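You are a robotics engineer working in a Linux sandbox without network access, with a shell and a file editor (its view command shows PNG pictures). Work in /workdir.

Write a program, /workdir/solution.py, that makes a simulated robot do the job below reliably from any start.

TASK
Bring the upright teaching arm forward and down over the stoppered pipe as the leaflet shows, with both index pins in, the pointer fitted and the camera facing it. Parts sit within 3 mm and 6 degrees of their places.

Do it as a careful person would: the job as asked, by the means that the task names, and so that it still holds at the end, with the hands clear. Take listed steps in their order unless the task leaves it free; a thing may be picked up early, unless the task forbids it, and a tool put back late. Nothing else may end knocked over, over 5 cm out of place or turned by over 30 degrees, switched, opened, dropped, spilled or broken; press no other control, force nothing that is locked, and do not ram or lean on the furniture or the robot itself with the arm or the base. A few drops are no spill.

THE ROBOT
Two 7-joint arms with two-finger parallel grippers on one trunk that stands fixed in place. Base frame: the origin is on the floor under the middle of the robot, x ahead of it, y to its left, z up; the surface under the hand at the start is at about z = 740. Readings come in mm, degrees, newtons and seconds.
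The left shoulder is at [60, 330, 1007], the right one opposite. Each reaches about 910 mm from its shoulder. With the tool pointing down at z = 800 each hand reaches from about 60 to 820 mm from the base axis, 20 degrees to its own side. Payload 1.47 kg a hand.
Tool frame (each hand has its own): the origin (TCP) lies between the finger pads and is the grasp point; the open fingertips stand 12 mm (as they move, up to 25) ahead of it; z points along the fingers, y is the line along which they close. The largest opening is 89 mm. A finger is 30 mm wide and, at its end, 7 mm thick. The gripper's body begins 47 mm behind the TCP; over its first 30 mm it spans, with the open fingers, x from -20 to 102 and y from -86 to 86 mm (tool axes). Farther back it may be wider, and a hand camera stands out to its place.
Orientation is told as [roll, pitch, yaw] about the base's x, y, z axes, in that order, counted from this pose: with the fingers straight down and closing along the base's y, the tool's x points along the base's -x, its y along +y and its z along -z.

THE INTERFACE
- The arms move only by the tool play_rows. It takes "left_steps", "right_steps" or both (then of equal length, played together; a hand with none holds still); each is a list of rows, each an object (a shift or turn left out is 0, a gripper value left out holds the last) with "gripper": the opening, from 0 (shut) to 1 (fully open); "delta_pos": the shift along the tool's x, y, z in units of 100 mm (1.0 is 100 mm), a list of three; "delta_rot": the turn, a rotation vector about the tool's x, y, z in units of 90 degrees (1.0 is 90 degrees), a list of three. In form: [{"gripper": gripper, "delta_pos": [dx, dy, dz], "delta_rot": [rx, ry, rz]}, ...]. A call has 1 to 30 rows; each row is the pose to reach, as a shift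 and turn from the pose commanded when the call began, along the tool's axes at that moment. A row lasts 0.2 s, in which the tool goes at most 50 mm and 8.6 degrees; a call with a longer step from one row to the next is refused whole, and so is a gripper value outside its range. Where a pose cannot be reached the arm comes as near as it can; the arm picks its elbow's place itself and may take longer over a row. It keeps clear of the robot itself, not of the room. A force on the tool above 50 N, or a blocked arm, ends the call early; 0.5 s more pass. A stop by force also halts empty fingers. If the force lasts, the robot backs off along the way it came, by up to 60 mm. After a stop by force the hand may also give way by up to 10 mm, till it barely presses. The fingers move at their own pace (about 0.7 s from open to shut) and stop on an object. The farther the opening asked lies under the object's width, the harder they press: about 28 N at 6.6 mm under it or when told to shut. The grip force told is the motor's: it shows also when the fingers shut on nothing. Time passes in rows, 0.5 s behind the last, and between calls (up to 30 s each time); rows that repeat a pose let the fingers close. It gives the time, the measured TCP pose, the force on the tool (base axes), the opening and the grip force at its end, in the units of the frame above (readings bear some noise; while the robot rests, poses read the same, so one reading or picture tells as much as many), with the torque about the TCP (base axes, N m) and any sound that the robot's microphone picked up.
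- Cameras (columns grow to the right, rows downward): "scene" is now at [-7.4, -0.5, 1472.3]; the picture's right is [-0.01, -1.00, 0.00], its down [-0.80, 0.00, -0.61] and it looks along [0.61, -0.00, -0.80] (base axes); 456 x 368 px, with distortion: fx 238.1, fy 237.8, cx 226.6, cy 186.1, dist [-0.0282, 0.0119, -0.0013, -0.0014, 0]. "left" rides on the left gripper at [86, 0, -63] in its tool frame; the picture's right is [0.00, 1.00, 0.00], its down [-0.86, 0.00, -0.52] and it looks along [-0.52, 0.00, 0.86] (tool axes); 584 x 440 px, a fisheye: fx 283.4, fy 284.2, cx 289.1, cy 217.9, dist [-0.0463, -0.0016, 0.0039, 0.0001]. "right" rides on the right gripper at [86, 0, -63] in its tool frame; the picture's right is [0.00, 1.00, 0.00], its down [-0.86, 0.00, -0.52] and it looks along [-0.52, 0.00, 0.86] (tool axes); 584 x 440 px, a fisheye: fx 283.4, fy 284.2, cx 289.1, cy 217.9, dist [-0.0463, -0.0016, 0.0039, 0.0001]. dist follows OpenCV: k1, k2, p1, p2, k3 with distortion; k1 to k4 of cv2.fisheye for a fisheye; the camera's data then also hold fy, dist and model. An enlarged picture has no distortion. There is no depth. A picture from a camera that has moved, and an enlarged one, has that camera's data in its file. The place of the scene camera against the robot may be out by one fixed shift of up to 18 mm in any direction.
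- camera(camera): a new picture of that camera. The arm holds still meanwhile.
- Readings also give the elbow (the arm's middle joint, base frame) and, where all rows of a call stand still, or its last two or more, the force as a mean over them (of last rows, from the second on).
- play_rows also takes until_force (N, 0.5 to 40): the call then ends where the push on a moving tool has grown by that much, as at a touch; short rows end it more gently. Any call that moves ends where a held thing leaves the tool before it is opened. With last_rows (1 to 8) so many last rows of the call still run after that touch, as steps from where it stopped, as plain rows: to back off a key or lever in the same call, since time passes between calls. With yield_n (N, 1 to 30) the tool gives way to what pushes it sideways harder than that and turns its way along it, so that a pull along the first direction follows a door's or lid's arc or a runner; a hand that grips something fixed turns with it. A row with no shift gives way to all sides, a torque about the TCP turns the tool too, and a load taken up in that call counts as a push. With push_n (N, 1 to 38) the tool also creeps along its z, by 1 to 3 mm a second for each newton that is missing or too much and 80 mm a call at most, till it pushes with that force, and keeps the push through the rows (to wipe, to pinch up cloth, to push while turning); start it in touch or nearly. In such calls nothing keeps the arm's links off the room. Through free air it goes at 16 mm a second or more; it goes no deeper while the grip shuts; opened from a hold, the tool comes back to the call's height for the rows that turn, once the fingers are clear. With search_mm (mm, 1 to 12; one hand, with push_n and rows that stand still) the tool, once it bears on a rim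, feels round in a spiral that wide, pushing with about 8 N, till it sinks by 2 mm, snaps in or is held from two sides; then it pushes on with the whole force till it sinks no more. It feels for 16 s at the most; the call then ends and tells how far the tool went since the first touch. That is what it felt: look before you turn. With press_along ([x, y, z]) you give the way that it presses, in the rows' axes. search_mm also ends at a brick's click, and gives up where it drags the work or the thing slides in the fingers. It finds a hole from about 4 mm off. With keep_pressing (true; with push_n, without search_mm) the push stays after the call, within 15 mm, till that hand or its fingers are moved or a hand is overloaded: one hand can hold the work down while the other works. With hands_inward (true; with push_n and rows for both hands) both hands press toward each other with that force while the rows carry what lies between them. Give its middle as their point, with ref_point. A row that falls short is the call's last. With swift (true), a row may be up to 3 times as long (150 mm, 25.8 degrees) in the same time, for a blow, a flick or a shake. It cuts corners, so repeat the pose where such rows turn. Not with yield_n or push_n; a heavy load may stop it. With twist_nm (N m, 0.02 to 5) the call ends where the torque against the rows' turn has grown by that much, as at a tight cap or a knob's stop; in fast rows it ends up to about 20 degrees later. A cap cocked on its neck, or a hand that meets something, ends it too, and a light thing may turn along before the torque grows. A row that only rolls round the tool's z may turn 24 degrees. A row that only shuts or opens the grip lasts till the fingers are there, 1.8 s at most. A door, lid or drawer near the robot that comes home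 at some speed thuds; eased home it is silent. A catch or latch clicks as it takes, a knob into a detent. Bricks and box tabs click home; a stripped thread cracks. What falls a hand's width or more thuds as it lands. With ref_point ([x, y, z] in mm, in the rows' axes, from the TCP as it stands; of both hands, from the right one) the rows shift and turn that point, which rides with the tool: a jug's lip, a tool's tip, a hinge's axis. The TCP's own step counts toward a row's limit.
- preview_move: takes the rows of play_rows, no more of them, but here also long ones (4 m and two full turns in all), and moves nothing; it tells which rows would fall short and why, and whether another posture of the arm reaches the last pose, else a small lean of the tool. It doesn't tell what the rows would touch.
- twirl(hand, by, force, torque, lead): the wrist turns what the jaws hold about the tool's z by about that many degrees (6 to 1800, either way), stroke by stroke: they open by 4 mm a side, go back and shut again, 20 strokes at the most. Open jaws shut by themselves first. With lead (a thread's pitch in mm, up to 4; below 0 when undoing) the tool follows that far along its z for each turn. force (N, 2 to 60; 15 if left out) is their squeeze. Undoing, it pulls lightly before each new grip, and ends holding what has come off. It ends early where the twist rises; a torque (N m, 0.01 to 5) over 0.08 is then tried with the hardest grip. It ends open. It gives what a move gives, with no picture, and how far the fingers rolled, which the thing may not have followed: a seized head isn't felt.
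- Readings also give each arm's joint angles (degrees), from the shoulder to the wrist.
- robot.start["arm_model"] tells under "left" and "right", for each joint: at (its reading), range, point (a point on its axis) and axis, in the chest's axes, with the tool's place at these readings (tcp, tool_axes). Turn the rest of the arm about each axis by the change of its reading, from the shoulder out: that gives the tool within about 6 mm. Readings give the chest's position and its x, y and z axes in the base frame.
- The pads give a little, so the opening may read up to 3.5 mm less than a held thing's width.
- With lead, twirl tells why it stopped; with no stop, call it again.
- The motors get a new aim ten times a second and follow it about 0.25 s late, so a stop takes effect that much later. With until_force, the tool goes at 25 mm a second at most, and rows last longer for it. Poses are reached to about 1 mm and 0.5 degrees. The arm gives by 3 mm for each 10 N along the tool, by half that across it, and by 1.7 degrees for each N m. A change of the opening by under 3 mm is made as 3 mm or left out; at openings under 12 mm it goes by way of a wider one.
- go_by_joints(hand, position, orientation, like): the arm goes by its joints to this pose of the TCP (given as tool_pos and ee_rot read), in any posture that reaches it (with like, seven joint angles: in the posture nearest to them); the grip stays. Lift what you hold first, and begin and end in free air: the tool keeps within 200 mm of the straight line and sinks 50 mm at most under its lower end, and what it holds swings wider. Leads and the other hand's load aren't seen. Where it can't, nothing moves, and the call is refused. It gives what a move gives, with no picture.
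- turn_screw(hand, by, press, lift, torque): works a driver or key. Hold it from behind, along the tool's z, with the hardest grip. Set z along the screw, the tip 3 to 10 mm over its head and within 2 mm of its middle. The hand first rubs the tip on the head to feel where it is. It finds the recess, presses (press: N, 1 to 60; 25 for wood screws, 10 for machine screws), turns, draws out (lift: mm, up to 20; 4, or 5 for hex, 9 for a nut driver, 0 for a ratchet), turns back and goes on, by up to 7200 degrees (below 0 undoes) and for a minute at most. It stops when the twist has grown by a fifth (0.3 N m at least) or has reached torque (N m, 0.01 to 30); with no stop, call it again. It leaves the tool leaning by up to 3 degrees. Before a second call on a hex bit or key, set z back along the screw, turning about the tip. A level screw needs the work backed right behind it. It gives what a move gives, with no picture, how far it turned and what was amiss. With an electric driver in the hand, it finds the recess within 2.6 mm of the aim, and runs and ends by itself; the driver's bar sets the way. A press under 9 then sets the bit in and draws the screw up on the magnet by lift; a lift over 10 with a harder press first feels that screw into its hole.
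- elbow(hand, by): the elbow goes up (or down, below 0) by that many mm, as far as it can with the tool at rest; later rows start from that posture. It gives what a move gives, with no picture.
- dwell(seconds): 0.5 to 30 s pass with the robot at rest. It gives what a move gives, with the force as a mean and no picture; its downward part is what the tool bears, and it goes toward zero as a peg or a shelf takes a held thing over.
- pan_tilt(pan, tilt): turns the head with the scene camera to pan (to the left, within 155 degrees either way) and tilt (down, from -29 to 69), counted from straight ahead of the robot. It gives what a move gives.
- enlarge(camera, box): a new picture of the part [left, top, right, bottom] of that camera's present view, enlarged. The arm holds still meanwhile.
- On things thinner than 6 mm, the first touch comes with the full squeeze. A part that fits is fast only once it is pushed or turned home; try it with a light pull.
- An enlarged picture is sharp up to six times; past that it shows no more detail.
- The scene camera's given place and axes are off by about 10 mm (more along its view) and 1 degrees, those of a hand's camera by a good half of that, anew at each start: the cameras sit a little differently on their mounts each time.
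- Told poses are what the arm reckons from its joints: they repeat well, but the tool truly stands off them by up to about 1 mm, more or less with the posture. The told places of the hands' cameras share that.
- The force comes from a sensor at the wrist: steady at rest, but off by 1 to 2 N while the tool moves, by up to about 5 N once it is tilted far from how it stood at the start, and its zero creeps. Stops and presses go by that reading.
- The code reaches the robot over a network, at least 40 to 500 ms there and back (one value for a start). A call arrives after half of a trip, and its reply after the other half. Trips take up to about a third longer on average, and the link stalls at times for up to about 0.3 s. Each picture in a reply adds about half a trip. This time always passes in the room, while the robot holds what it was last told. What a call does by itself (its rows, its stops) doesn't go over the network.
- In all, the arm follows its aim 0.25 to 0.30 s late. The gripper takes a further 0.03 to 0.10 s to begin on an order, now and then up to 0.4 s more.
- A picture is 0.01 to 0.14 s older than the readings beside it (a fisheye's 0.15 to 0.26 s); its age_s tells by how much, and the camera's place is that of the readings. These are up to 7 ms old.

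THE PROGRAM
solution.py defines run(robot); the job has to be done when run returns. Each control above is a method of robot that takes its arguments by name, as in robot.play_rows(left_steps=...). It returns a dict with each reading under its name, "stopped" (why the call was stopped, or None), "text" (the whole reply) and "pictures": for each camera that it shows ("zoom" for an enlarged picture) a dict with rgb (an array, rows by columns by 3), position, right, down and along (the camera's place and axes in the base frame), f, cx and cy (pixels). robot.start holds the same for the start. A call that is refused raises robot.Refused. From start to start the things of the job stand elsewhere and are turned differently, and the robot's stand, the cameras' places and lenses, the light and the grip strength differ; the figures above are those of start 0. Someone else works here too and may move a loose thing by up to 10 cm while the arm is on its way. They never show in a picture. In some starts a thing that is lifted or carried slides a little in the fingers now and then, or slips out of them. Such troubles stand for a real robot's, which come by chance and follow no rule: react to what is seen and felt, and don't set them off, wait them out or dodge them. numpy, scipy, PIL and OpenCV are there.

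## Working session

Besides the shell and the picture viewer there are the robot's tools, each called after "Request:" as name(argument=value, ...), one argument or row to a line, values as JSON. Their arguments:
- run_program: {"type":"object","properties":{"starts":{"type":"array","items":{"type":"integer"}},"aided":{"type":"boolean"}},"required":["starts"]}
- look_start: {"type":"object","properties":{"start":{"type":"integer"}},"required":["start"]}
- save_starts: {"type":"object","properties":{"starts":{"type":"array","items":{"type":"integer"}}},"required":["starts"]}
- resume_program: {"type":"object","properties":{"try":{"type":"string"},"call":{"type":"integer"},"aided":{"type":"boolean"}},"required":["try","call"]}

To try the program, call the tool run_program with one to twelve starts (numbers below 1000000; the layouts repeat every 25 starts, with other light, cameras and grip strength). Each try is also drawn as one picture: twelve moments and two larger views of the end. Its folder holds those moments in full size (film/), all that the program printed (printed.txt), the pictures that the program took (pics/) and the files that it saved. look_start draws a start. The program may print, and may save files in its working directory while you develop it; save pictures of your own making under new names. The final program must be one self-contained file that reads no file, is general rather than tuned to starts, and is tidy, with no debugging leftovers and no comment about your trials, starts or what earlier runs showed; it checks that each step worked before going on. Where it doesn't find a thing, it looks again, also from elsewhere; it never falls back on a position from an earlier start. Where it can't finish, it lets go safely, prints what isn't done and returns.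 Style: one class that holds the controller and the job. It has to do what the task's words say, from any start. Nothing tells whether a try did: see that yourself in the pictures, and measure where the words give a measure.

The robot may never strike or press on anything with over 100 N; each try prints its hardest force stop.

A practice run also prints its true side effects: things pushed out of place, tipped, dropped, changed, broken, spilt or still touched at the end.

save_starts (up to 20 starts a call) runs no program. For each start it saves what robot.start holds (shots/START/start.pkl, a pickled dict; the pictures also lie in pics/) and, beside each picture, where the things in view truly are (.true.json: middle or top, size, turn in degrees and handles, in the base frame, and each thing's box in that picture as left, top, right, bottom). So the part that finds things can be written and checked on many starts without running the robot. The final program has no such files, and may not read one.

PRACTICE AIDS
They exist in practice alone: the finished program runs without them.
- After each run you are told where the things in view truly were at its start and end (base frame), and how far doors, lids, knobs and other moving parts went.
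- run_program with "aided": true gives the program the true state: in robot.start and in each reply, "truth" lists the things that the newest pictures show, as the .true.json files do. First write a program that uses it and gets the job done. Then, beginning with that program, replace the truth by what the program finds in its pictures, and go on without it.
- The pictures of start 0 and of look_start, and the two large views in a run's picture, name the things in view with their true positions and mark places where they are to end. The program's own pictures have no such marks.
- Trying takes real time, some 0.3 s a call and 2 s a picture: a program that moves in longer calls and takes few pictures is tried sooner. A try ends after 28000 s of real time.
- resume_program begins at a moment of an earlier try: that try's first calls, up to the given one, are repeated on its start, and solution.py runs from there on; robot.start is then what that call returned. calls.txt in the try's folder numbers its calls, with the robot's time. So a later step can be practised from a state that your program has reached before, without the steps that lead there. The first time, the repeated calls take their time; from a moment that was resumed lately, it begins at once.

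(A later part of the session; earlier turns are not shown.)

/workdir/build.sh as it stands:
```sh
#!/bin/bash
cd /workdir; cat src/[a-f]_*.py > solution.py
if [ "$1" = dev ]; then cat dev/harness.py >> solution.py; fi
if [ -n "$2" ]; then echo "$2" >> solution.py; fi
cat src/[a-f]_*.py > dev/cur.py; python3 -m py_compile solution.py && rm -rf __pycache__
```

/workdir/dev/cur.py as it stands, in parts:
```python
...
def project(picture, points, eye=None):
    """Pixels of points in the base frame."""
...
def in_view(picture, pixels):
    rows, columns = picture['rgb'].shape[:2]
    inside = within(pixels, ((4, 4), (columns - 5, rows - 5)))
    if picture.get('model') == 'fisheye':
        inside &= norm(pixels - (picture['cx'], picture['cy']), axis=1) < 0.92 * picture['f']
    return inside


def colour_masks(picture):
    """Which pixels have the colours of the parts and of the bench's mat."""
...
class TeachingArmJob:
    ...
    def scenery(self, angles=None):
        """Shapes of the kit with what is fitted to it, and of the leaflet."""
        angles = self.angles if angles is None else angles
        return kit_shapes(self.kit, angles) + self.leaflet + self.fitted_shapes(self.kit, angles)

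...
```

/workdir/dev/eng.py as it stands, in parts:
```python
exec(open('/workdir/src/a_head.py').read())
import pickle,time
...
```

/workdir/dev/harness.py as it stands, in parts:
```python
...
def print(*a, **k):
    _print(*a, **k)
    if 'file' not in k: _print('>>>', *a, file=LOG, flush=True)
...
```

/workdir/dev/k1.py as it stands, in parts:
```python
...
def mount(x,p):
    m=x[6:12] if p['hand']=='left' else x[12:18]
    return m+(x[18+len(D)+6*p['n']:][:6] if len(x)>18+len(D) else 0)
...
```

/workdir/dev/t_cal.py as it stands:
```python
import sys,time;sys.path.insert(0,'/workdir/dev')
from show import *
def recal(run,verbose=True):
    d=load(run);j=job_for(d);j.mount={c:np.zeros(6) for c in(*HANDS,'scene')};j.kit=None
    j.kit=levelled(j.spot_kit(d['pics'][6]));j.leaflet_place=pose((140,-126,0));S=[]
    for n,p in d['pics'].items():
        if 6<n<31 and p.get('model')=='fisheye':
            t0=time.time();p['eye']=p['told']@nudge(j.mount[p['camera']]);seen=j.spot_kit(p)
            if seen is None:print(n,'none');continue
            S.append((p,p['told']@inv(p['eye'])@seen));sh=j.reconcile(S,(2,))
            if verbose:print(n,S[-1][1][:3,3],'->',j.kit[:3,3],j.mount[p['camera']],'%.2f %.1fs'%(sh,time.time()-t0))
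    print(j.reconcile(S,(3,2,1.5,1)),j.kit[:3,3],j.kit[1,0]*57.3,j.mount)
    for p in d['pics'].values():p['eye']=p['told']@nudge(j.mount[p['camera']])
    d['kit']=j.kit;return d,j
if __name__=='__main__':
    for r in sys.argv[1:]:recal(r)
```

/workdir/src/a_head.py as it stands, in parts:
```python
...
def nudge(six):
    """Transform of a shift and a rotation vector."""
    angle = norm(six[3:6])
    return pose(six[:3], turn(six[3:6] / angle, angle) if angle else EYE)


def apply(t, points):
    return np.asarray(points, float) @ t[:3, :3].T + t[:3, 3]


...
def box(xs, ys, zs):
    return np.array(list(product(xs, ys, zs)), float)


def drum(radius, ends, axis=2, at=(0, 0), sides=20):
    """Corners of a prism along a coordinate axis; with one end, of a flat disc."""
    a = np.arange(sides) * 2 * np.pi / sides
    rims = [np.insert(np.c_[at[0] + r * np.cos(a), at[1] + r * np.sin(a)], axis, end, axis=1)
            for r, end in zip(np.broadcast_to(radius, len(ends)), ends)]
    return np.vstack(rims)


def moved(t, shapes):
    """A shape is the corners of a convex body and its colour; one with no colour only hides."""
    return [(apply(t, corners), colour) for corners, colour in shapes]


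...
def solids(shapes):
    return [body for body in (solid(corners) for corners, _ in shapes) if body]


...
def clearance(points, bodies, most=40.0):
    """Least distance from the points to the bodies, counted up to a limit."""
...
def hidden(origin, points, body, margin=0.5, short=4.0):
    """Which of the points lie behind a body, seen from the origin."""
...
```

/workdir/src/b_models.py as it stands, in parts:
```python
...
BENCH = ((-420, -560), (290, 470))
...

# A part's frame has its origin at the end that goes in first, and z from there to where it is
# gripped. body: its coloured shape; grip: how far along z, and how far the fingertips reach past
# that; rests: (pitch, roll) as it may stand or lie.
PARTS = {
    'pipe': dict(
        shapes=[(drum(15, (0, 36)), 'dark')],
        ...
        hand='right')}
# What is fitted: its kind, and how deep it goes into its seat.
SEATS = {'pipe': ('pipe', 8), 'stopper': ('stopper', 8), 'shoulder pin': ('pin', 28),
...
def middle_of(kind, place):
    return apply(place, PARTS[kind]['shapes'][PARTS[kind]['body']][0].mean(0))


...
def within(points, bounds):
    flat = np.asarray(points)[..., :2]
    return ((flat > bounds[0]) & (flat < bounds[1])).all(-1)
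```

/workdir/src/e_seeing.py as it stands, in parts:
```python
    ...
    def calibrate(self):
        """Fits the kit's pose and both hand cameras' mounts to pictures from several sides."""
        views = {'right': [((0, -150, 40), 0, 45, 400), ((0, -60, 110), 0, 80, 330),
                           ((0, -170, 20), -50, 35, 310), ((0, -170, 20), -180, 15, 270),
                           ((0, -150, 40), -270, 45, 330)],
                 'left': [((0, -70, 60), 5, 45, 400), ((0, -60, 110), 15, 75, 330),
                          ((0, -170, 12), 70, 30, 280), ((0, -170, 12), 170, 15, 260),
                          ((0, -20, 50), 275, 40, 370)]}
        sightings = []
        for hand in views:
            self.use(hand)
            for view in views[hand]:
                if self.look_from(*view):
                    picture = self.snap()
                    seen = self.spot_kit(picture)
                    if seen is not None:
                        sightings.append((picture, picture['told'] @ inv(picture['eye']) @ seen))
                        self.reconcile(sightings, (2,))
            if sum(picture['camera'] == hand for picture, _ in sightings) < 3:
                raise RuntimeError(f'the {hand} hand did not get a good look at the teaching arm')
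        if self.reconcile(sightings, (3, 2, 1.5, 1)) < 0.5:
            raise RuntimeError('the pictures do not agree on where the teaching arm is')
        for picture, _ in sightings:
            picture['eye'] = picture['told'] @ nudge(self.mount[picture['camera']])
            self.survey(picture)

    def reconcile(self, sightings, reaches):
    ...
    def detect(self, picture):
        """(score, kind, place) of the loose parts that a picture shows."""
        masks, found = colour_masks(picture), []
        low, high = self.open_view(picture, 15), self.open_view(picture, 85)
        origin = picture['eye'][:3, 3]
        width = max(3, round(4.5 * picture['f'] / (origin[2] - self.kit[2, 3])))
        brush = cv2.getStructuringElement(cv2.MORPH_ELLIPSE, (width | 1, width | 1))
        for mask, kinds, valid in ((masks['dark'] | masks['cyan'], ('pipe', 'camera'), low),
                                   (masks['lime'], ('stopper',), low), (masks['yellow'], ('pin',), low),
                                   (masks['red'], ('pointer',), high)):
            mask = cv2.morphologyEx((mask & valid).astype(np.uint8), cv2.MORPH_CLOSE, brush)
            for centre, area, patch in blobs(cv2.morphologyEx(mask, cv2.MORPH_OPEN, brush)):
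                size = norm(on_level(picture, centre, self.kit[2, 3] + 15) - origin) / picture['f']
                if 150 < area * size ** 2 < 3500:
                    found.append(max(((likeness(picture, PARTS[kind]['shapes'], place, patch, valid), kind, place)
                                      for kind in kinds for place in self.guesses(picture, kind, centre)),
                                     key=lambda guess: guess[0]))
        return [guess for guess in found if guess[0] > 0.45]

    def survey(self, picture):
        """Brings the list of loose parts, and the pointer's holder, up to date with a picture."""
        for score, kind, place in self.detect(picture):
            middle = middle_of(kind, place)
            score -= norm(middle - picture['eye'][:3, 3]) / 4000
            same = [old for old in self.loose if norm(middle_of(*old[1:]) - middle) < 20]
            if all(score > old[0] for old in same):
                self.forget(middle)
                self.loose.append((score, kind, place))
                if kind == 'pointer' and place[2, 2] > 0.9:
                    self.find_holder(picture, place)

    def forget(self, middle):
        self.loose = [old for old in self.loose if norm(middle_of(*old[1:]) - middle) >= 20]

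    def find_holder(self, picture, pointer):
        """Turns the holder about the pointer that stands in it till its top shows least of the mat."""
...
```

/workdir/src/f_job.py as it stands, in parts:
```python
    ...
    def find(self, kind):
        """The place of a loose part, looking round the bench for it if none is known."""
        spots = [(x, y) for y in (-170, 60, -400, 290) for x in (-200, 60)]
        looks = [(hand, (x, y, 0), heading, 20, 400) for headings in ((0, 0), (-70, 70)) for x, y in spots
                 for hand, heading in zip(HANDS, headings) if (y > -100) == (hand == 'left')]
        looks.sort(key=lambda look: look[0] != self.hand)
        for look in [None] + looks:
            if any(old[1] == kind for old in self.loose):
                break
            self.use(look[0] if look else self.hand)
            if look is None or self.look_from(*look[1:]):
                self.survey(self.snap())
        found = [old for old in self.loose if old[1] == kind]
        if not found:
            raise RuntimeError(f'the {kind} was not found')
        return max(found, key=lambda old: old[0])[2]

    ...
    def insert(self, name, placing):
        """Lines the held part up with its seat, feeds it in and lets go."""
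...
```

View /workdir/m.png

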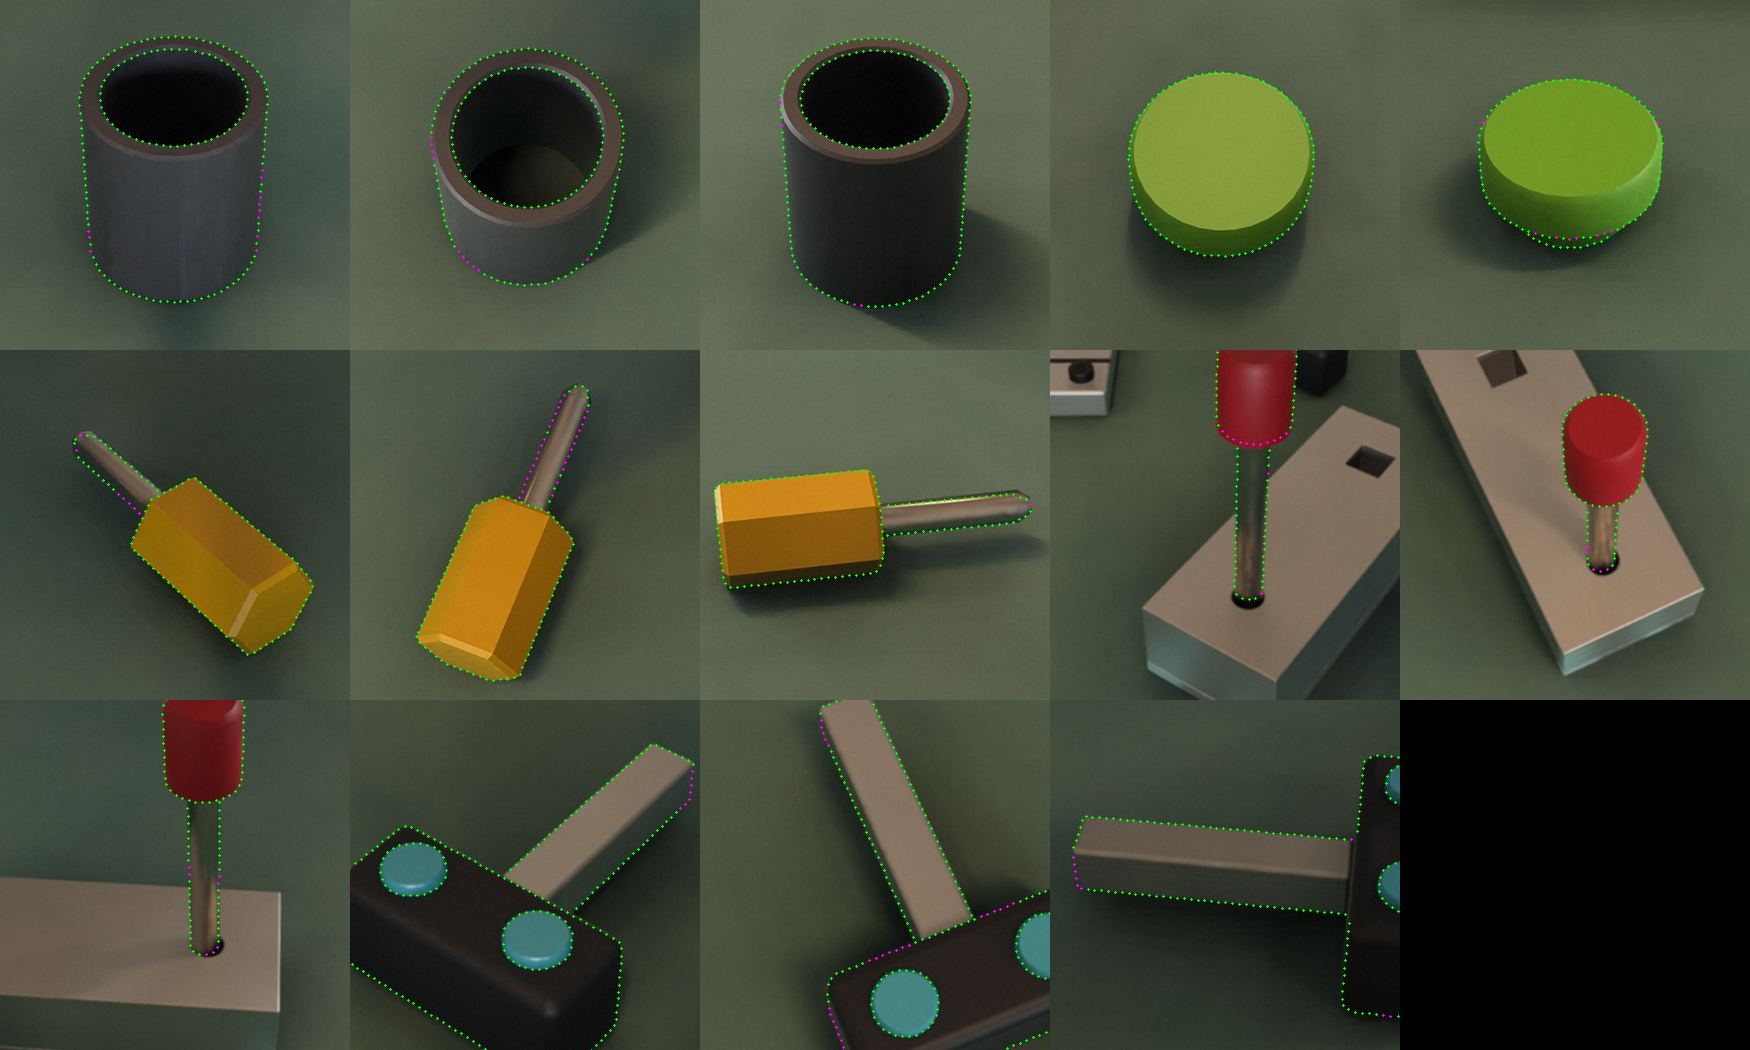

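```bash
cd /workdir; python3 - <<'E'
s=open('src/a_head.py').read()
s=s.replace('''def moved(t, shapes):''','''def chamfered(radius, low, high, cut, sides=20):
    """Corners of a prism along z with its rims cut."""
    return drum((radius - cut, radius, radius, radius - cut), (low, low + cut, high - cut, high), sides=sides)


def moved(t, shapes):''')
open('src/a_head.py','w').write(s)
s=open('src/b_models.py').read()
a=s.index("PARTS = {"); b=s.index("# What is fitted")
s=s[:a]+'''HEAD = np.vstack([box(*np.outer((24, 11, 10) - 1.8 * (1 - axis), (-1, 1))) for axis in EYE]) + 60 * Z
PARTS = {
    'pipe': dict(
        shapes=[(chamfered(16, 0, 36, 0.4), 'grey'), (drum(12.5, (36.1,)), 'dark'), (drum(12.5, (-0.1,)), 'dark')],
        body=0, width=31, grip=(23, 9), rests=[(0, 0), (90, 0)], hand='left'),
    'stopper': dict(
        shapes=[(drum((10.5, 11.5), (0, 8)), 'lime'), (chamfered(16, 8, 17, 0.5), 'lime')],
        body=1, width=32, grip=(12.5, 4), rests=[(0, 0), (180, 0), (60, 0)], hand='left'),
    'pin': dict(
        shapes=[(drum((1.2, 2.9, 2.9), (0, 3, 28)), 'plain'), (chamfered(9.5, 28, 56, 1, 6), 'yellow')],
        body=1, width=18, grip=(55, 7), rests=[(90, 0)], hand='left'),
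    'pointer': dict(
        shapes=[(drum((0.5, 3.9, 3.9), (0, 8, 83)), 'plain'), (chamfered(9, 83, 105, 1.4), 'red')],
        body=1, width=18, grip=(94, 8.5), rests=[(0, 0), (84, 0)], hand='right'),
    'camera': dict(
        shapes=[(box((-4.9, 4.9), (-4.9, 4.9), (0, 50)), 'plain'), (HEAD, 'dark'),
                *((drum(5.5, (11, 12.8), 1, (x, 60), 12), 'cyan') for x in (-13, 13))],
        body=1, width=48, grip=(60, 9), rests=[(0, 0), (90, 0), (90, 180), (69, 90), (69, 270)],
        hand='right')}
'''+s[b:]
s=s.replace('''# A part's frame has its origin at the end that goes in first, and z from there to where it is
# gripped. body: its coloured shape; grip: how far along z, and how far the fingertips reach past
# that; rests: (pitch, roll) as it may stand or lie.
HEAD = np.vstack([box(*np.outer((24, 11, 10) - 1.8 * (1 - axis), (-1, 1))) for axis in EYE]) + 60 * Z
''','''CAMERA_HEAD = np.vstack([box(*np.outer((24, 11, 10) - 1.8 * (1 - axis), (-1, 1))) for axis in EYE])

# A part's frame has its origin at the end that goes in first, and z from there to where it is
# gripped. body: its coloured shape; grip: how far along z, and how far the fingertips reach past
# that; rests: (pitch, roll) as it may stand or lie.
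''').replace("(HEAD, 'dark')","(CAMERA_HEAD + 60 * Z, 'dark')")
open('src/b_models.py','w').write(s)

s=open('src/e_seeing.py').read()
s=s.replace('''            picture['eye'] = picture['told'] @ nudge(self.mount[picture['camera']])
            self.survey(picture)
''','''            picture['eye'] = picture['told'] @ nudge(self.mount[picture['camera']])
        self.survey(*(picture for picture, _ in sightings))
''')
a=s.index("    def survey"); b=s.index("    def forget")
s=s[:a]+'''    def survey(self, *pictures):
        """Brings the list of loose parts, and the pointer's holder, up to date with pictures."""
        self.loose = [old for old in self.loose if not self.refuted(pictures, *old[1:])]
        for picture in pictures:
            for score, kind, place in self.detect(picture):
                middle = middle_of(kind, place)
                score -= norm(middle - picture['eye'][:3, 3]) / 4000
                same = [old for old in self.loose if norm(middle_of(*old[1:]) - middle) < 20]
                if all(score > old[0] for old in same) and not self.refuted(pictures, kind, place):
                    self.forget(middle)
                    self.loose.append((score, kind, place))
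                    if kind == 'pointer' and place[2, 2] > 0.9:
                        self.find_holder(picture, place)

    def refuted(self, pictures, kind, place):
        """Whether some picture shows the bare mat where this part's body would be."""
        points = middle_of(kind, place) + box((-4, 0, 4), (-4, 0, 4), (0,))
        for picture in pictures:
            pixels = project(picture, points)
            if in_view(picture, pixels).all() and not any(
                    hidden(picture['eye'][:3, 3], points, body, 3).any()
                    for body in solids(self.scenery()) + picture['fingers']):
                columns, rows = pixels.round().astype(int).T
                if colour_masks(picture)['mat'][rows, columns].all():
                    return True
        return False

'''+s[b:]
s=s.replace("        return [guess for guess in found if guess[0] > 0.45]\n","""        bodies = solids(self.scenery())
        return [(score, kind, place) for score, kind, place in found if score > 0.45
                and within(apply(inv(self.kit), place[:3, 3]), BENCH) and clearance(middle_of(kind, place), bodies) > 4]
""")
open('src/e_seeing.py','w').write(s)
s=open('src/f_job.py').read()
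s=s.replace("((0, 0), (-70, 70))","((5, -5), (70, -70))")
open('src/f_job.py','w').write(s)
E
./build.sh dev
cat > dev/t_det.py <<'E'
import sys,time;sys.path.insert(0,'/workdir/dev')
from t_cal import *
for r in sys.argv[1:]:
    d,j=recal(r,False);t0=time.time()
    j.survey(*[p for n,p in d['pics'].items() if 6<n<31 and p.get('model')=='fisheye'])
    for s,k,p in j.loose:print('%.2f'%s,k,middle_of(k,p),p[:3,2])
    print(time.time()-t0)
E
python3 dev/t_det.py 011 012
```

```text
10 none
0.7500816726559948 [622.17 159.62 739.74] 0.3127618665753495 {'left': array([-0.64, -3.05, -5.18,  0.47, -0.19,  0.06]), 'right': array([ 6.63, -2.41, -4.63,  0.04,  0.8 ,  0.16]), 'scene': array([0., 0., 0., 0., 0., 0.])}
0.78 pointer [ 440.03 -133.42  837.74] [0. 0. 1.]
0.79 pin [447.48  -8.06 747.97] [-1.  0.  0.]
0.71 stopper [660.37 294.51 744.24] [ 0. -0. -1.]
0.77 pipe [461.4  189.02 757.84] [0. 0. 1.]
0.67 pin [463.6   67.96 747.97] [-0.87 -0.5   0.  ]
0.57 camera [ 586.9  -149.71  750.74] [-0.87  0.5   0.  ]
1.8978626728057861
0.6961992136304063 [621.85 158.96 739.94] 0.32196852165635614 {'left': array([-0.18, -2.23, -5.37,  0.59, -0.26,  0.06]), 'right': array([ 6.69, -3.03, -4.41, -0.16,  0.86,  0.17]), 'scene': array([0., 0., 0., 0., 0., 0.])}
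0.71 pipe [465.21 190.65 755.94] [0.87 0.5  0.  ]
0.78 pin [448.84  -8.62 748.16] [-1.  0.  0.]
0.63 pin [463.8   68.2  748.16] [-0.71 -0.71  0.  ]
0.76 pointer [ 439.97 -131.99  837.94] [0. 0. 1.]
0.56 camera [ 586.81 -149.13  750.94] [-0.71  0.71  0.  ]
0.77 stopper [660.9  287.28 752.44] [0. 0. 1.]
2.273847818374634
```

Request:
run_program(
  starts=[1],
  aided=true,
)

```text
start 1: the program ran to its end; ended at 315 s after 207 calls; force stops 0; side effects: none; picture: runs/013_start1/film.png
truly, at the start (base frame, mm): index pin middle [474.0, 78.0, 748.0], turned -52.0 degrees; index pin middle [462.0, -7.0, 748.0], turned -89.0 degrees; practice pipe middle [462.0, 191.0, 758.0], turned 160.0 degrees; pipe stopper middle [663.0, 287.0, 748.0], turned 131.0 degrees; mast camera middle [605.0, -164.0, 752.0], turned 142.0 degrees; teach pointer middle [439.0, -132.0, 797.0], turned -125.0 degrees; teaching wrist middle [627.0, 160.0, 1039.0], turned to -0.0 degrees (shut -10.0, open 95.0); tool holder middle [466.0, -151.0, 754.0], turned -125.0 degrees; teaching forearm middle [657.0, 160.0, 973.0], turned to -0.0 degrees (shut -10.0, open 95.0); teaching upper arm middle [628.0, 160.0, 896.0], turned to -0.0 degrees (shut -10.0, open 55.0)
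truly, at the end (base frame, mm): index pin middle [474.0, 78.0, 748.0], turned -52.0 degrees; index pin middle [462.0, -7.0, 748.0], turned -89.0 degrees; practice pipe middle [623.0, -4.0, 770.0], turned 160.0 degrees; pipe stopper middle [623.0, -4.0, 788.0], turned 131.0 degrees; mast camera middle [605.0, -164.0, 752.0], turned 142.0 degrees; teaching wrist middle [627.0, -4.0, 864.0], turned to 71.3 degrees (shut -10.0, open 95.0); teaching forearm middle [657.0, 51.0, 892.0], turned to 70.4 degrees (shut -10.0, open 95.0); teaching upper arm middle [628.0, 112.0, 879.0], turned to 40.3 degrees (shut -10.0, open 55.0); tool holder middle [466.0, -151.0, 754.0], turned -125.0 degrees; arm leaflet middle [864.0, 37.0, 873.0], turned -90.0 degrees
truly, parts that move: teaching wrist turns from -10 (shut) to 95 (open) degrees: -0 at the start, -0 to 71.4 on the way, 71.3 at the end; teaching forearm turns from -10 (shut) to 95 (open) degrees: -0 at the start, -0 to 72.1 on the way, 70.4 at the end; teaching upper arm turns from -10 (shut) to 55 (open) degrees: -0 at the start, -0 to 42.4 on the way, 40.3 at the end
Trying again: the teaching arm's joints do not stay at their angles.
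Trying again: no clear route for the right hand.
Trying again: no clear route for the right hand.
Trying again: no clear route for the right hand.
Trying again: no clear route for the right hand.
Trying again: no clear route for the right hand.
Giving up: no clear route for the right hand. Not done: shoulder pin, elbow pin, pointer, camera.
The hand could not be taken clear: no clear route for the right hand.
real 157s, robot 315s, 207 calls
```

```bash
cd /workdir; cat > dev/lg.sh <<'E'
#!/bin/bash
# lg.sh RUN FROM TO : log between STEP patterns, compact
f=$(ls /workdir/runs/$1*/log.txt | head -1)
awk -v a="$2" -v b="$3" 'index($0,a){on=1} b!="" && on && index($0,b){exit} on' $f | sed -E 's/ +/ /g; s/\[ /[/g; s/ J \[[^]]*\]//; s/array//g; s/stopped in row ([0-9]+) \([a-z ]+\): the force on the tool changed.*/TOUCH\1/; s/.until_force.: /uf/' | cut -c1-${4:-190}
E
chmod +x dev/lg.sh; dev/lg.sh 013 "kit [" "STEP true_up" | grep -v 'pl . 1 '
```

```text
rough kit [633. 165.1 740. 0. 0. -1.2] leaflet [145. -126. 0. 0. 0. 3.]
 #7 t11 pl r 13 [445. 20.6 1022. ] [-0. -14. -1.] F [-0.5 0.3 -0.2] op 88.9 
 #9 t14 pl r 7 [405.7 89.6 930.3] [0. -49. -0.] F [-2.5 0.7 0. ] op 88.9 
 #11 t19 pl r 21 [430.7 -8.2 935.2] [-0. 8. -158.] F [-0.4 0.1 -0.2] op 88.9 
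 #12 t22 pl r 12 [629.4 -24.8 936.1] [0. 16. 180.] F [-0.6 0. -0.2] op 88.9 
 #14 t26 pl r 14 [621.3 -127.2 972.6] [-0. -14. 90.] F [0. 0.6 0. ] op 88.9 
 #16 t32 pl r 21 [435.2 -289.4 1038.7] [0. -6. -103.] F [0.6 -0.3 0. ] op 88.9 
 #17 t35 pl r 15 [320. -390. 1079.7] [0. 0. 0.] F [0.1 -0.2 -0.2] op 88.9 
 #18 t36 go r 0 [320.1 -390.1 1079.8] [0. 0. -0.] F [0.2 0.1 0. ] op 88.9 
 #19 t39 pl l 10 [439.6 71.7 1040.7] [-0. -14. 5.] F [0.2 -0.2 -0.1] op 88.9 
 #21 t41 pl l 6 [417.9 43. 948.2] [-0. -44. 15.] F [1. -0.9 0. ] op 88.9 
 #23 t44 pl l 11 [604.5 -63.3 928.3] [-0. 1. 70.] F [0.1 0. -0.1] op 88.9 
 #25 t49 pl l 15 [624.8 -11.2 916.7] [0. 16. 170.] F [0.6 -0.3 -0.4] op 88.9 
kit [622.43 158.91 739.53 0. 0. 0.24] mounts [-0.47 -2.63 -5.41 0.59 -0.26 0.14] [6.66 -3.46 -3.96 -0.21 0.82 0.23]
 loose 0.77 pointer [440.1 -132.6 837.5] [0. 0. 1.]
 loose 0.64 pin [464.2 68.3 747.8] [-0.9 -0.5 0. ]
 loose 0.68 stopper [668.7 290.8 744. ] [0. -0. -1.]
 loose 0.72 pipe [463.8 191.7 755.5] [0.7 0.7 0. ]
 loose 0.80 pin [447.6 -8.3 747.8] [-1. 0. 0.]
 loose 0.58 camera [586.9 -149.5 750.5] [-0.7 0.7 0. ]
STEP install pipe call 26
 pick pipe left (([0.7, -0.7, -0. ]), -20, 7, np.int64(53)) 2.5s
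 #27 t59 pl l 21 [490. 217.7 832.5] [0. -20. -135.] F [-0.4 0.6 -0.7] op 52.8 
 fit0 examine [29] ['pipe', ([0.5, 0.6, -0. , -0. , 0.2, 0. ])] share [83.5 0. ]
 examine pipe (([460.8, 192.9, 757.7]), ([0., 0., 1.]), ([-0., 1., -0.])) TRUE [([462.0, 191.0, 758.0], 160.0, 0)]
 pick pipe left (([0.7, -0.7, -0. ]), 0, 0, np.int64(53)) 0.2s
 #30 t62 pl l 5 [460.8 193.4 843.4] [0. 0. -135.] F [0.1 -0.1 -0.2] op 52.8 
 fit1 examine [31] ['pipe', ([1.3, 1.5, -0. , -0.2, 0.1, 0. ])] share [83.2 0. ]
 examine pipe (([460.6, 191.8, 757.7]), ([0., 0., 1.]), ([-0., 1., -0.])) TRUE [([462.0, 191.0, 758.0], 160.0, 0)]
 #32 t64 pl l 3 [460. 191.5 823.8] [0. 0. -135.] F [-0.1 0.3 -0.4] op 52.8 
 #33 t67 pl l 13 {uf6} [460.5 192.2 779. ] [0. 0. -135.] F [-0.1 0.2 -0.3] op 52.8 
 #36 t71 pl l 8 [460.3 192. 833.4] [0. 0. -135.] F [0. 0.3 -0.6] op 31.2 
 #37 t75 pl l 15 [622.7 -4.8 820.7] [0. 0. -135.] F [0. 0. -0.4] op 31.2 
 fit2 sight [38] ['pipe', ([0.2, -1.9, -0. , -0.1, -0.9, -0. ])] kit [-1.6 1.7 -0.4] [0. 0. 0.] share [82.6 87.1]
 fit3 sight [38] ['pipe', ([0.1, -1.7, 0.1, -0.5, -0.8, -0. ])] kit [-1.6 1.8 -0.4] [0. 0. 0.] share [72.7 87.4]
 #39 t76 pl l 3 [622.4 -4.7 810.8] [-0. 1. -135.] F [-0.1 0.1 -0.4] op 31.2 
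 fit4 sight [40] ['pipe', ([-0. , -0.1, -0.2, 0.4, -0.1, -0.1])] kit [-1.7 1.9 -0.3] [0. 0. 0.] share [86.6 91.6]
 fit5 sight [40] ['pipe', ([-0.1, -0.1, -0.1, 0.4, -0.1, -0. ])] kit [-1.7 1.9 -0.3] [0. 0. 0.] share [88. 91.6]
 #41 t78 pl l 2 [622.4 -4.9 807.6] [-0. 1. -135.] F [0.3 -0.2 -0.2] op 31.2 
 #42 t79 pl l 5 [622.7 -4.6 801.5] [-0. 1. -135.] F [-0.1 0. -0.2] op 31.2 
 #43 t82 pl l 9 {uf4} [622.6 -5. 790.8] [-0. 1. -135.] F [0.2 0.1 0.6] op 31.2 
 #45 t84 pl l 4 [622. -5. 810.9] [0. 1. -135.] F [0.2 0. -0.2] op 40.5 
 #46 t85 pl l 4 [622.2 -4.8 841. ] [-0. 1. -135.] F [-0.1 0. -0.2] op 40.5 
 fit6 inspect [47] ['pipe', ([-0.8, 1.1, -0.6, -1.9, -0.7, 0. ])] kit [-1.6 2.1 -0.4] [0. 0. 0.] share [86.4 92. ]
 inspect pipe [0.8 -1. -0.2 -1.9 -0.7 -0. ] TRUE [([623.0, -5.0, 770.0], 160.0, 0)] [-0.0, -0.0, -0.0]
STEP install stopper call 47
 pick stopper left (([0.7, -0.7, -0. ]), 0, 0, np.int64(54)) 1.2s
 #48 t92 pl l 21 [590. 291. 889.2] [-0. -0. -135.] F [0.3 0.3 -0.4] op 54.3 
 #49 t94 pl l 8 [668.7 290.5 830.8] [0. -0. -135.] F [-0.1 0.1 -0.2] op 54.3 
 fit7 examine [50] ['stopper', ([-0.3, -0.2, 0. , -0. , 0. , -0. ])] share [92.3 0. ]
 examine stopper (([661.7, 287.7, 748. ]), ([0., 0., 1.]), ([-0., 1., -0.])) TRUE [([663.0, 287.0, 748.0], 131.0, 0)]
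 pick stopper left (([0.9, -0.5, -0. ]), 0, 0, np.int64(54)) 8.1s
 #51 t104 pl l 4 [661.8 287.8 838.6] [0. 0. -120.] F [0. 0.5 -0.2] op 54.3 
 fit8 examine [52] ['stopper', ([-0.2, -0.3, 0. , -0. , 0. , 0. ])] share [92.2 0. ]
 examine stopper (([661.6, 287.4, 748. ]), ([0., 0., 1.]), ([-0., 1., -0.])) TRUE [([663.0, 287.0, 748.0], 131.0, 0)]
 #53 t105 pl l 3 [661.4 287.1 818. ] [0. 0. -120.] F [0.1 -0.1 -0.1] op 54.3 
 #54 t108 pl l 13 {uf6} [661.7 287.8 772.8] [0. -0. -120.] F [-0.1 0. -0.1] op 54.3 
 #57 t113 pl l 8 [661.5 287.8 828.1] [0. 0. -120.] F [0.1 0. 0. ] op 31.9 
 #58 t118 pl l 21 [433.1 67.1 999.5] [0. 0. -120.] F [0.3 0. 0.1] op 31.9 
 #59 t122 pl l 17 [623.3 -4.8 842.8] [0. -0. -120.] F [0.1 -0.1 -0.1] op 31.9 
 fit9 sight [60] ['stopper', ([-0.3, -1.9, -0.2, 0.1, -1.4, -0. ])] ['pipe', ([-0.9, 2.7, -0. , 0. , 0. , 0. ])] kit [-1.3 0.1 0. ] [0. 0. 0.] share [72.3 88.9 75.7]
 fit10 sight [60] ['stopper', ([-0.1, -0. , -0. , 0. , -0.2, 0. ])] ['pipe', ([-0.9, 2.7, -0. , 0. , 0. , 0. ])] kit [-1.3 0.1 0. ] [0. 0. 0.] share [21.1 89. 75.7]
 #61 t124 pl l 3 [621.9 -2.1 832. ] [-0. -0. -120.] F [0. 0.1 -0.1] op 31.9 
 fit11 sight [62] ['stopper', ([-0.3, -1.6, -0.1, 0. , -2.1, 0. ])] ['pipe', ([-0.8, 2.7, -0.1, 0. , 0. , 0. ])] kit [-1.3 0.2 -0.2] [0. 0. 0.] share [73.9 87.5 69.9]
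 fit12 sight [62] ['stopper', ([-0.3, -1. , -0.2, 0.1, -0.3, -0. ])] ['pipe', ([-0.8, 2.7, -0.1, 0. , 0. , 0. ])] kit [-1.3 0.2 -0.2] [0. 0. 0.] share [60. 87.5 69.9]
 #63 t125 pl l 3 [623. -3.2 829.3] [0. 0. -120.] F [0.1 0.2 0. ] op 31.9 
 #64 t127 pl l 5 [623.5 -2.8 823.4] [0. 0. -120.] F [0. -0.1 0. ] op 31.9 
 #65 t129 pl l 9 {uf4} [623.4 -3.1 813.1] [0. 0. -120.] F [0.2 -0.2 -0.1] op 31.9 
 #67 t132 pl l 4 [623.3 -3.1 833. ] [0. 0. -120.] F [0. 0. -0.3] op 40.5 
 #68 t133 pl l 4 [623.8 -2.6 863.1] [0. 0. -120.] F [0.2 -0.1 -0.3] op 40.5 
 fit13 inspect [69] ['stopper', ([-1.1, 2.1, -2.7, -1.9, -0.5, 0. ])] kit [-1.4 2.3 -0.6] [0. 0. 0.] share [87.8 91.8]
 inspect stopper [0.3 -0.2 -2.1 -1.9 -0.5 0. ] TRUE [([623.0, -4.0, 788.0], 131.0, 0)] [-0.0, -0.0, -0.0]
STEP swing 0 call 69
 #70 t138 pl l 21 [447.2 201.8 999.9] [0. 0. 100.] F [0.2 0.2 -0.2] op 88.9 
 #71 t142 pl l 15 [320.2 350.2 1079.9] [0. -0. -0.] F [0.1 -0.1 -0.2] op 88.9 
 #72 t142 go l 0 [320.2 349.9 1079.9] [0. -0. -0.] F [0.1 0.1 -0.4] op 88.9 
 #73 t148 pl r 21 [542.6 158.5 896.4] [0. -90. 0.] F [-4.6 0.9 0.8] op 56.1 
 #75 t152 pl r 13 {uf6} [602.6 159.3 896.6] [0. -90. 0.] F [-4.7 0.8 0.7] op 56.1 
 #78 t158 pl r 19 {uf15} [602.4 112.2 879.3] [90. -50. -89.] F [-3.8 3.8 1.5] op 40.7 
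 #81 t163 pl r 8 [507.2 109.9 879. ] [90. -50. -90.] F [-4.7 0.7 0.7] op 55.7 
 fit14 measure [82, 83, 84, 85] kit [0.9 -0.3 1.2] [40. -0.1 0.2] share [54.8] TRUE [40.0, 0.1, 0.0]
STEP swing 1 call 85
 #86 t165 pl r 6 [577.6 46.5 954.8] [90. -50. -90.] F [-4.6 0.6 0.7] op 47.5 
 #87 t169 pl r 13 {uf6} [637.5 47.3 954.9] [90. -50. -90.] F [-4.7 0.8 0.5] op 47.5 
 #90 t175 pl r 21 {uf15} [637.9 23.3 905.1] [90. 0. -90.] F [-5.7 -2.9 1. ] op 31.9 
 #91 t178 pl r 10 {uf15} [637.7 26.7 883.8] [90. 20. -90.] F [-4.7 -2.6 0.8] op 31.9 
 #94 t183 pl r 8 [543.1 27.4 884.3] [90. 20. -90.] F [-4.5 0.6 0.8] op 48.4 
 fit15 measure [95, 96, 97, 98] kit [0.9 -0.7 0.5] [41.2 67.7 0.3] share [60.9] TRUE [41.2, 67.7, 0.2]
STEP swing 2 call 98
 #99 t185 pl r 4 [546. -24.3 866.6] [90. 19. -90.] F [-4.6 0.5 0.8] op 40.5 
 #100 t188 pl r 13 {uf6} [606.3 -24.4 866.8] [90. 19. -90.] F [-4.8 0.7 0.8] op 40.5 
 #103 t195 pl r 21 {uf15} [606.4 -12.5 855.2] [90. 72. -90.] F [-6.1 -3.3 0.8] op 23.5 
 #104 t197 pl r 9 {uf15} [606.6 -6.7 854.1] [-101. 90. 79.] F [-5.4 -2.6 0.7] op 23.5 
 #107 t201 pl r 8 [511.3 -6.2 854.7] [180. 90. 0.] F [-4.6 0.6 0.7] op 40.5 
 fit16 measure [108, 109, 110, 111] kit [0.8 -0.9 -0.8] [41.1 67.8 71.5] share [63.1] TRUE [41.2, 67.7, 71.3]
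```

```bash
cd /workdir; dev/lg.sh 013 "STEP true_up" "" | grep -E 'fit|>>>|STEP|uf15' ; dev/lg.sh 013 "STEP true_up" "" | tail -22 | head -14
```

```text
STEP true_up call 111
 #116 t214 pl r 3 {uf15} [602.2 109.6 878. ] [90. -49. -90.] F [-5.4 -1.9 0.7] op 40.7 
 fit17 measure [120, 121, 122, 123] kit [0.9 -0.6 1.7] [41.8 66.8 71.3] share [55.8] TRUE [41.8, 67.8, 71.3]
 #128 t227 pl r 4 {uf15} [602.3 110.5 878.8] [90. -50. -90.] F [-5.5 -2.2 -1. ] op 40.7 
 fit18 measure [132, 133, 134, 135] kit [0.8 0.2 1.5] [41. 66.9 71.5] share [59.2] TRUE [40.8, 67.9, 71.3]
 #140 t240 pl r 3 {uf15} [602.4 110.6 878.9] [90. -51. -90.] F [-5.2 -2.5 -1.4] op 40.7 
 fit19 measure [144, 145, 146, 147] kit [1. -0.2 1.6] [40.6 66.8 71.8] share [55.3] TRUE [40.6, 68.0, 71.3]
 #152 t253 pl r 3 {uf15} [602.2 110.9 878.8] [90. -51. -90.] F [-4.3 -0.9 -1.5] op 40.7 
 fit20 measure [156, 157, 158, 159] kit [0.9 -0.1 1.5] [40.7 66.9 71.3] share [55.3] TRUE [40.6, 68.0, 71.3]
 #164 t267 pl r 3 {uf15} [602.3 111.2 878.6] [90. -51. -90.] F [-5.2 -1.7 -0.9] op 40.7 
 fit21 measure [168, 169, 170, 171] kit [0.6 -0.4 1.3] [40.5 67. 72.3] share [55.7] TRUE [40.5, 68.1, 71.3]
 #176 t284 pl r 4 {uf15} [638. 33.4 883.9] [90. 21. -90.] F [-5.8 -3.4 0.8] op 32.3 
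 fit22 measure [180, 181, 182, 183] kit [0.1 -0.8 0.4] [40.4 71.4 71.1] share [56.4] TRUE [40.4, 71.6, 71.3]
>>> Trying again: the teaching arm's joints do not stay at their angles.
 #188 t297 pl r 3 {uf15} [637.7 28. 881.9] [90. 21. -90.] F [-4.5 0.3 -3.3] op 31.7 
 fit23 measure [192, 193, 194, 195] kit [0.6 -0.8 0.7] [40.5 71.1 69.9] share [58.8] TRUE [40.3, 71.2, 71.3]
 #200 t310 pl r 3 {uf15} [637.6 27. 883. ] [90. 20. -90.] F [-5.8 -2.1 -1.7] op 31.7 
 fit24 measure [204, 205, 206, 207] kit [1. -0.9 0.8] [40.5 70.4 69.1] share [59.] TRUE [40.3, 70.4, 71.3]
STEP install shoulder pin call 207
>>> Trying again: no clear route for the right hand.
>>> Trying again: no clear route for the right hand.
>>> Trying again: no clear route for the right hand.
>>> Trying again: no clear route for the right hand.
>>> Trying again: no clear route for the right hand.
>>> Giving up: no clear route for the right hand. Not done: shoulder pin, elbow pin, pointer, camera.
>>> The hand could not be taken clear: no clear route for the right hand.
 #197 t307 pl r 13 {uf6} [637.7 27.6 881.3] [90. 22. -90.] F [-4.7 0.7 1. ] op 48.4 
 #198 t308 pl r 1 [637.6 27.6 881.3] [90. 22. -90.] F [-4.7 0.8 0.9] op 37.2 
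 #199 t309 pl r 1 [637.7 27.5 881.3] [90. 22. -90.] F [-5.6 -0.3 1.8] op 31.7 
 #200 t310 pl r 3 {uf15} [637.6 27. 883. ] [90. 20. -90.] F [-5.8 -2.1 -1.7] op 31.7 
 #201 t311 pl r 1 [637.6 27.1 883.2] [90. 20. -90.] F [-4.7 0.8 1. ] op 38.5 
 #202 t312 pl r 1 [637.6 27. 883. ] [90. 20. -90.] F [-4.6 0.6 0.9] op 48.4 
 #203 t315 pl r 8 [542.6 27.8 884.1] [90. 19. -90.] F [-4.5 0.7 0.7] op 48.4 
 fit24 measure [204, 205, 206, 207] kit [1. -0.9 0.8] [40.5 70.4 69.1] share [59.] TRUE [40.3, 70.4, 71.3]
STEP install shoulder pin call 207
 pick shoulder pin left (([0., 1., -0.]), 0, 0, np.int64(40)) 0.1s
>>> Trying again: no clear route for the right hand.
 pick shoulder pin left (([0., 1., -0.]), 0, 0, np.int64(40)) 0.1s
>>> Trying again: no clear route for the right hand.
 pick shoulder pin left (([0., 1., -0.]), 0, 0, np.int64(40)) 0.1s
```

```bash
cd /workdir; grep -E '#(69|72|73|78|81|86|91|94|99|104|107|112|203) ' runs/013_start1/log.txt | sed -E 's/ +/ /g' | cut -c1-150; python3 dev/show.py 013 s.75 c4 f1 f2 f9 f13 f16 f24
```

```text
 #72 t142 go l 0 [ 320.2 349.9 1079.9] [ 0. -0. -0.] F [ 0.1 0.1 -0.4] op 88.9 J [80, -72, -37, 130, -39, 113, -131] 
 #73 t148 pl r 21 [542.6 158.5 896.4] [ 0. -90. 0.] F [-4.6 0.9 0.8] op 56.1 J [80, 45, -22, 100, -103, 63, -30] 
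 #78 t158 pl r 19 {'until_force': 15} [602.4 112.2 879.3] [ 90. -50. -89.] F [-3.8 3.8 1.5] op 40.7 J [72, 47, -23, 100, -112, 59, 16] 
 #81 t163 pl r 8 [507.2 109.9 879. ] [ 90. -50. -90.] F [-4.7 0.7 0.7] op 55.7 J [82, 40, -21, 113, -106, 67, 17] 
 #86 t165 pl r 6 [577.6 46.5 954.8] [ 90. -50. -90.] F [-4.6 0.6 0.7] op 47.5 J [76, 28, -28, 118, -118, 59, 15] 
 #91 t178 pl r 10 {'until_force': 15} [637.7 26.7 883.8] [ 90. 20. -90.] F [-4.7 -2.6 0.8] op 31.9 J [61, 40, -18, 110, -125, 61, 92] 
 #94 t183 pl r 8 [543.1 27.4 884.3] [ 90. 20. -90.] F [-4.5 0.6 0.8] op 48.4 J [68, 31, -14, 125, -120, 70, 93] 
 #99 t185 pl r 4 [546. -24.3 866.6] [ 90. 19. -90.] F [-4.6 0.5 0.8] op 40.5 J [66, 30, -16, 131, -125, 72, 98] 
 #104 t197 pl r 9 {'until_force': 15} [606.6 -6.7 854.1] [-101. 90. 79.] F [-5.4 -2.6 0.7] op 23.5 J [53, 37, -8, 119, -130, 70, 166] 
 #107 t201 pl r 8 [511.3 -6.2 854.7] [180. 90. 0.] F [-4.6 0.6 0.7] op 40.5 J [59, 30, -3, 133, -122, 79, 166] 
 #112 t207 pl r 20 [542.2 109.5 878.2] [ 90. -49. -90.] F [-4.4 0.4 0.7] op 56.3 J [71, 40, -13, 110, -112, 69, 17] 
 #203 t315 pl r 8 [542.6 27.8 884.1] [ 90. 19. -90.] F [-4.5 0.7 0.7] op 48.4 J [65, 31, -11, 125, -121, 71, 91] 
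```

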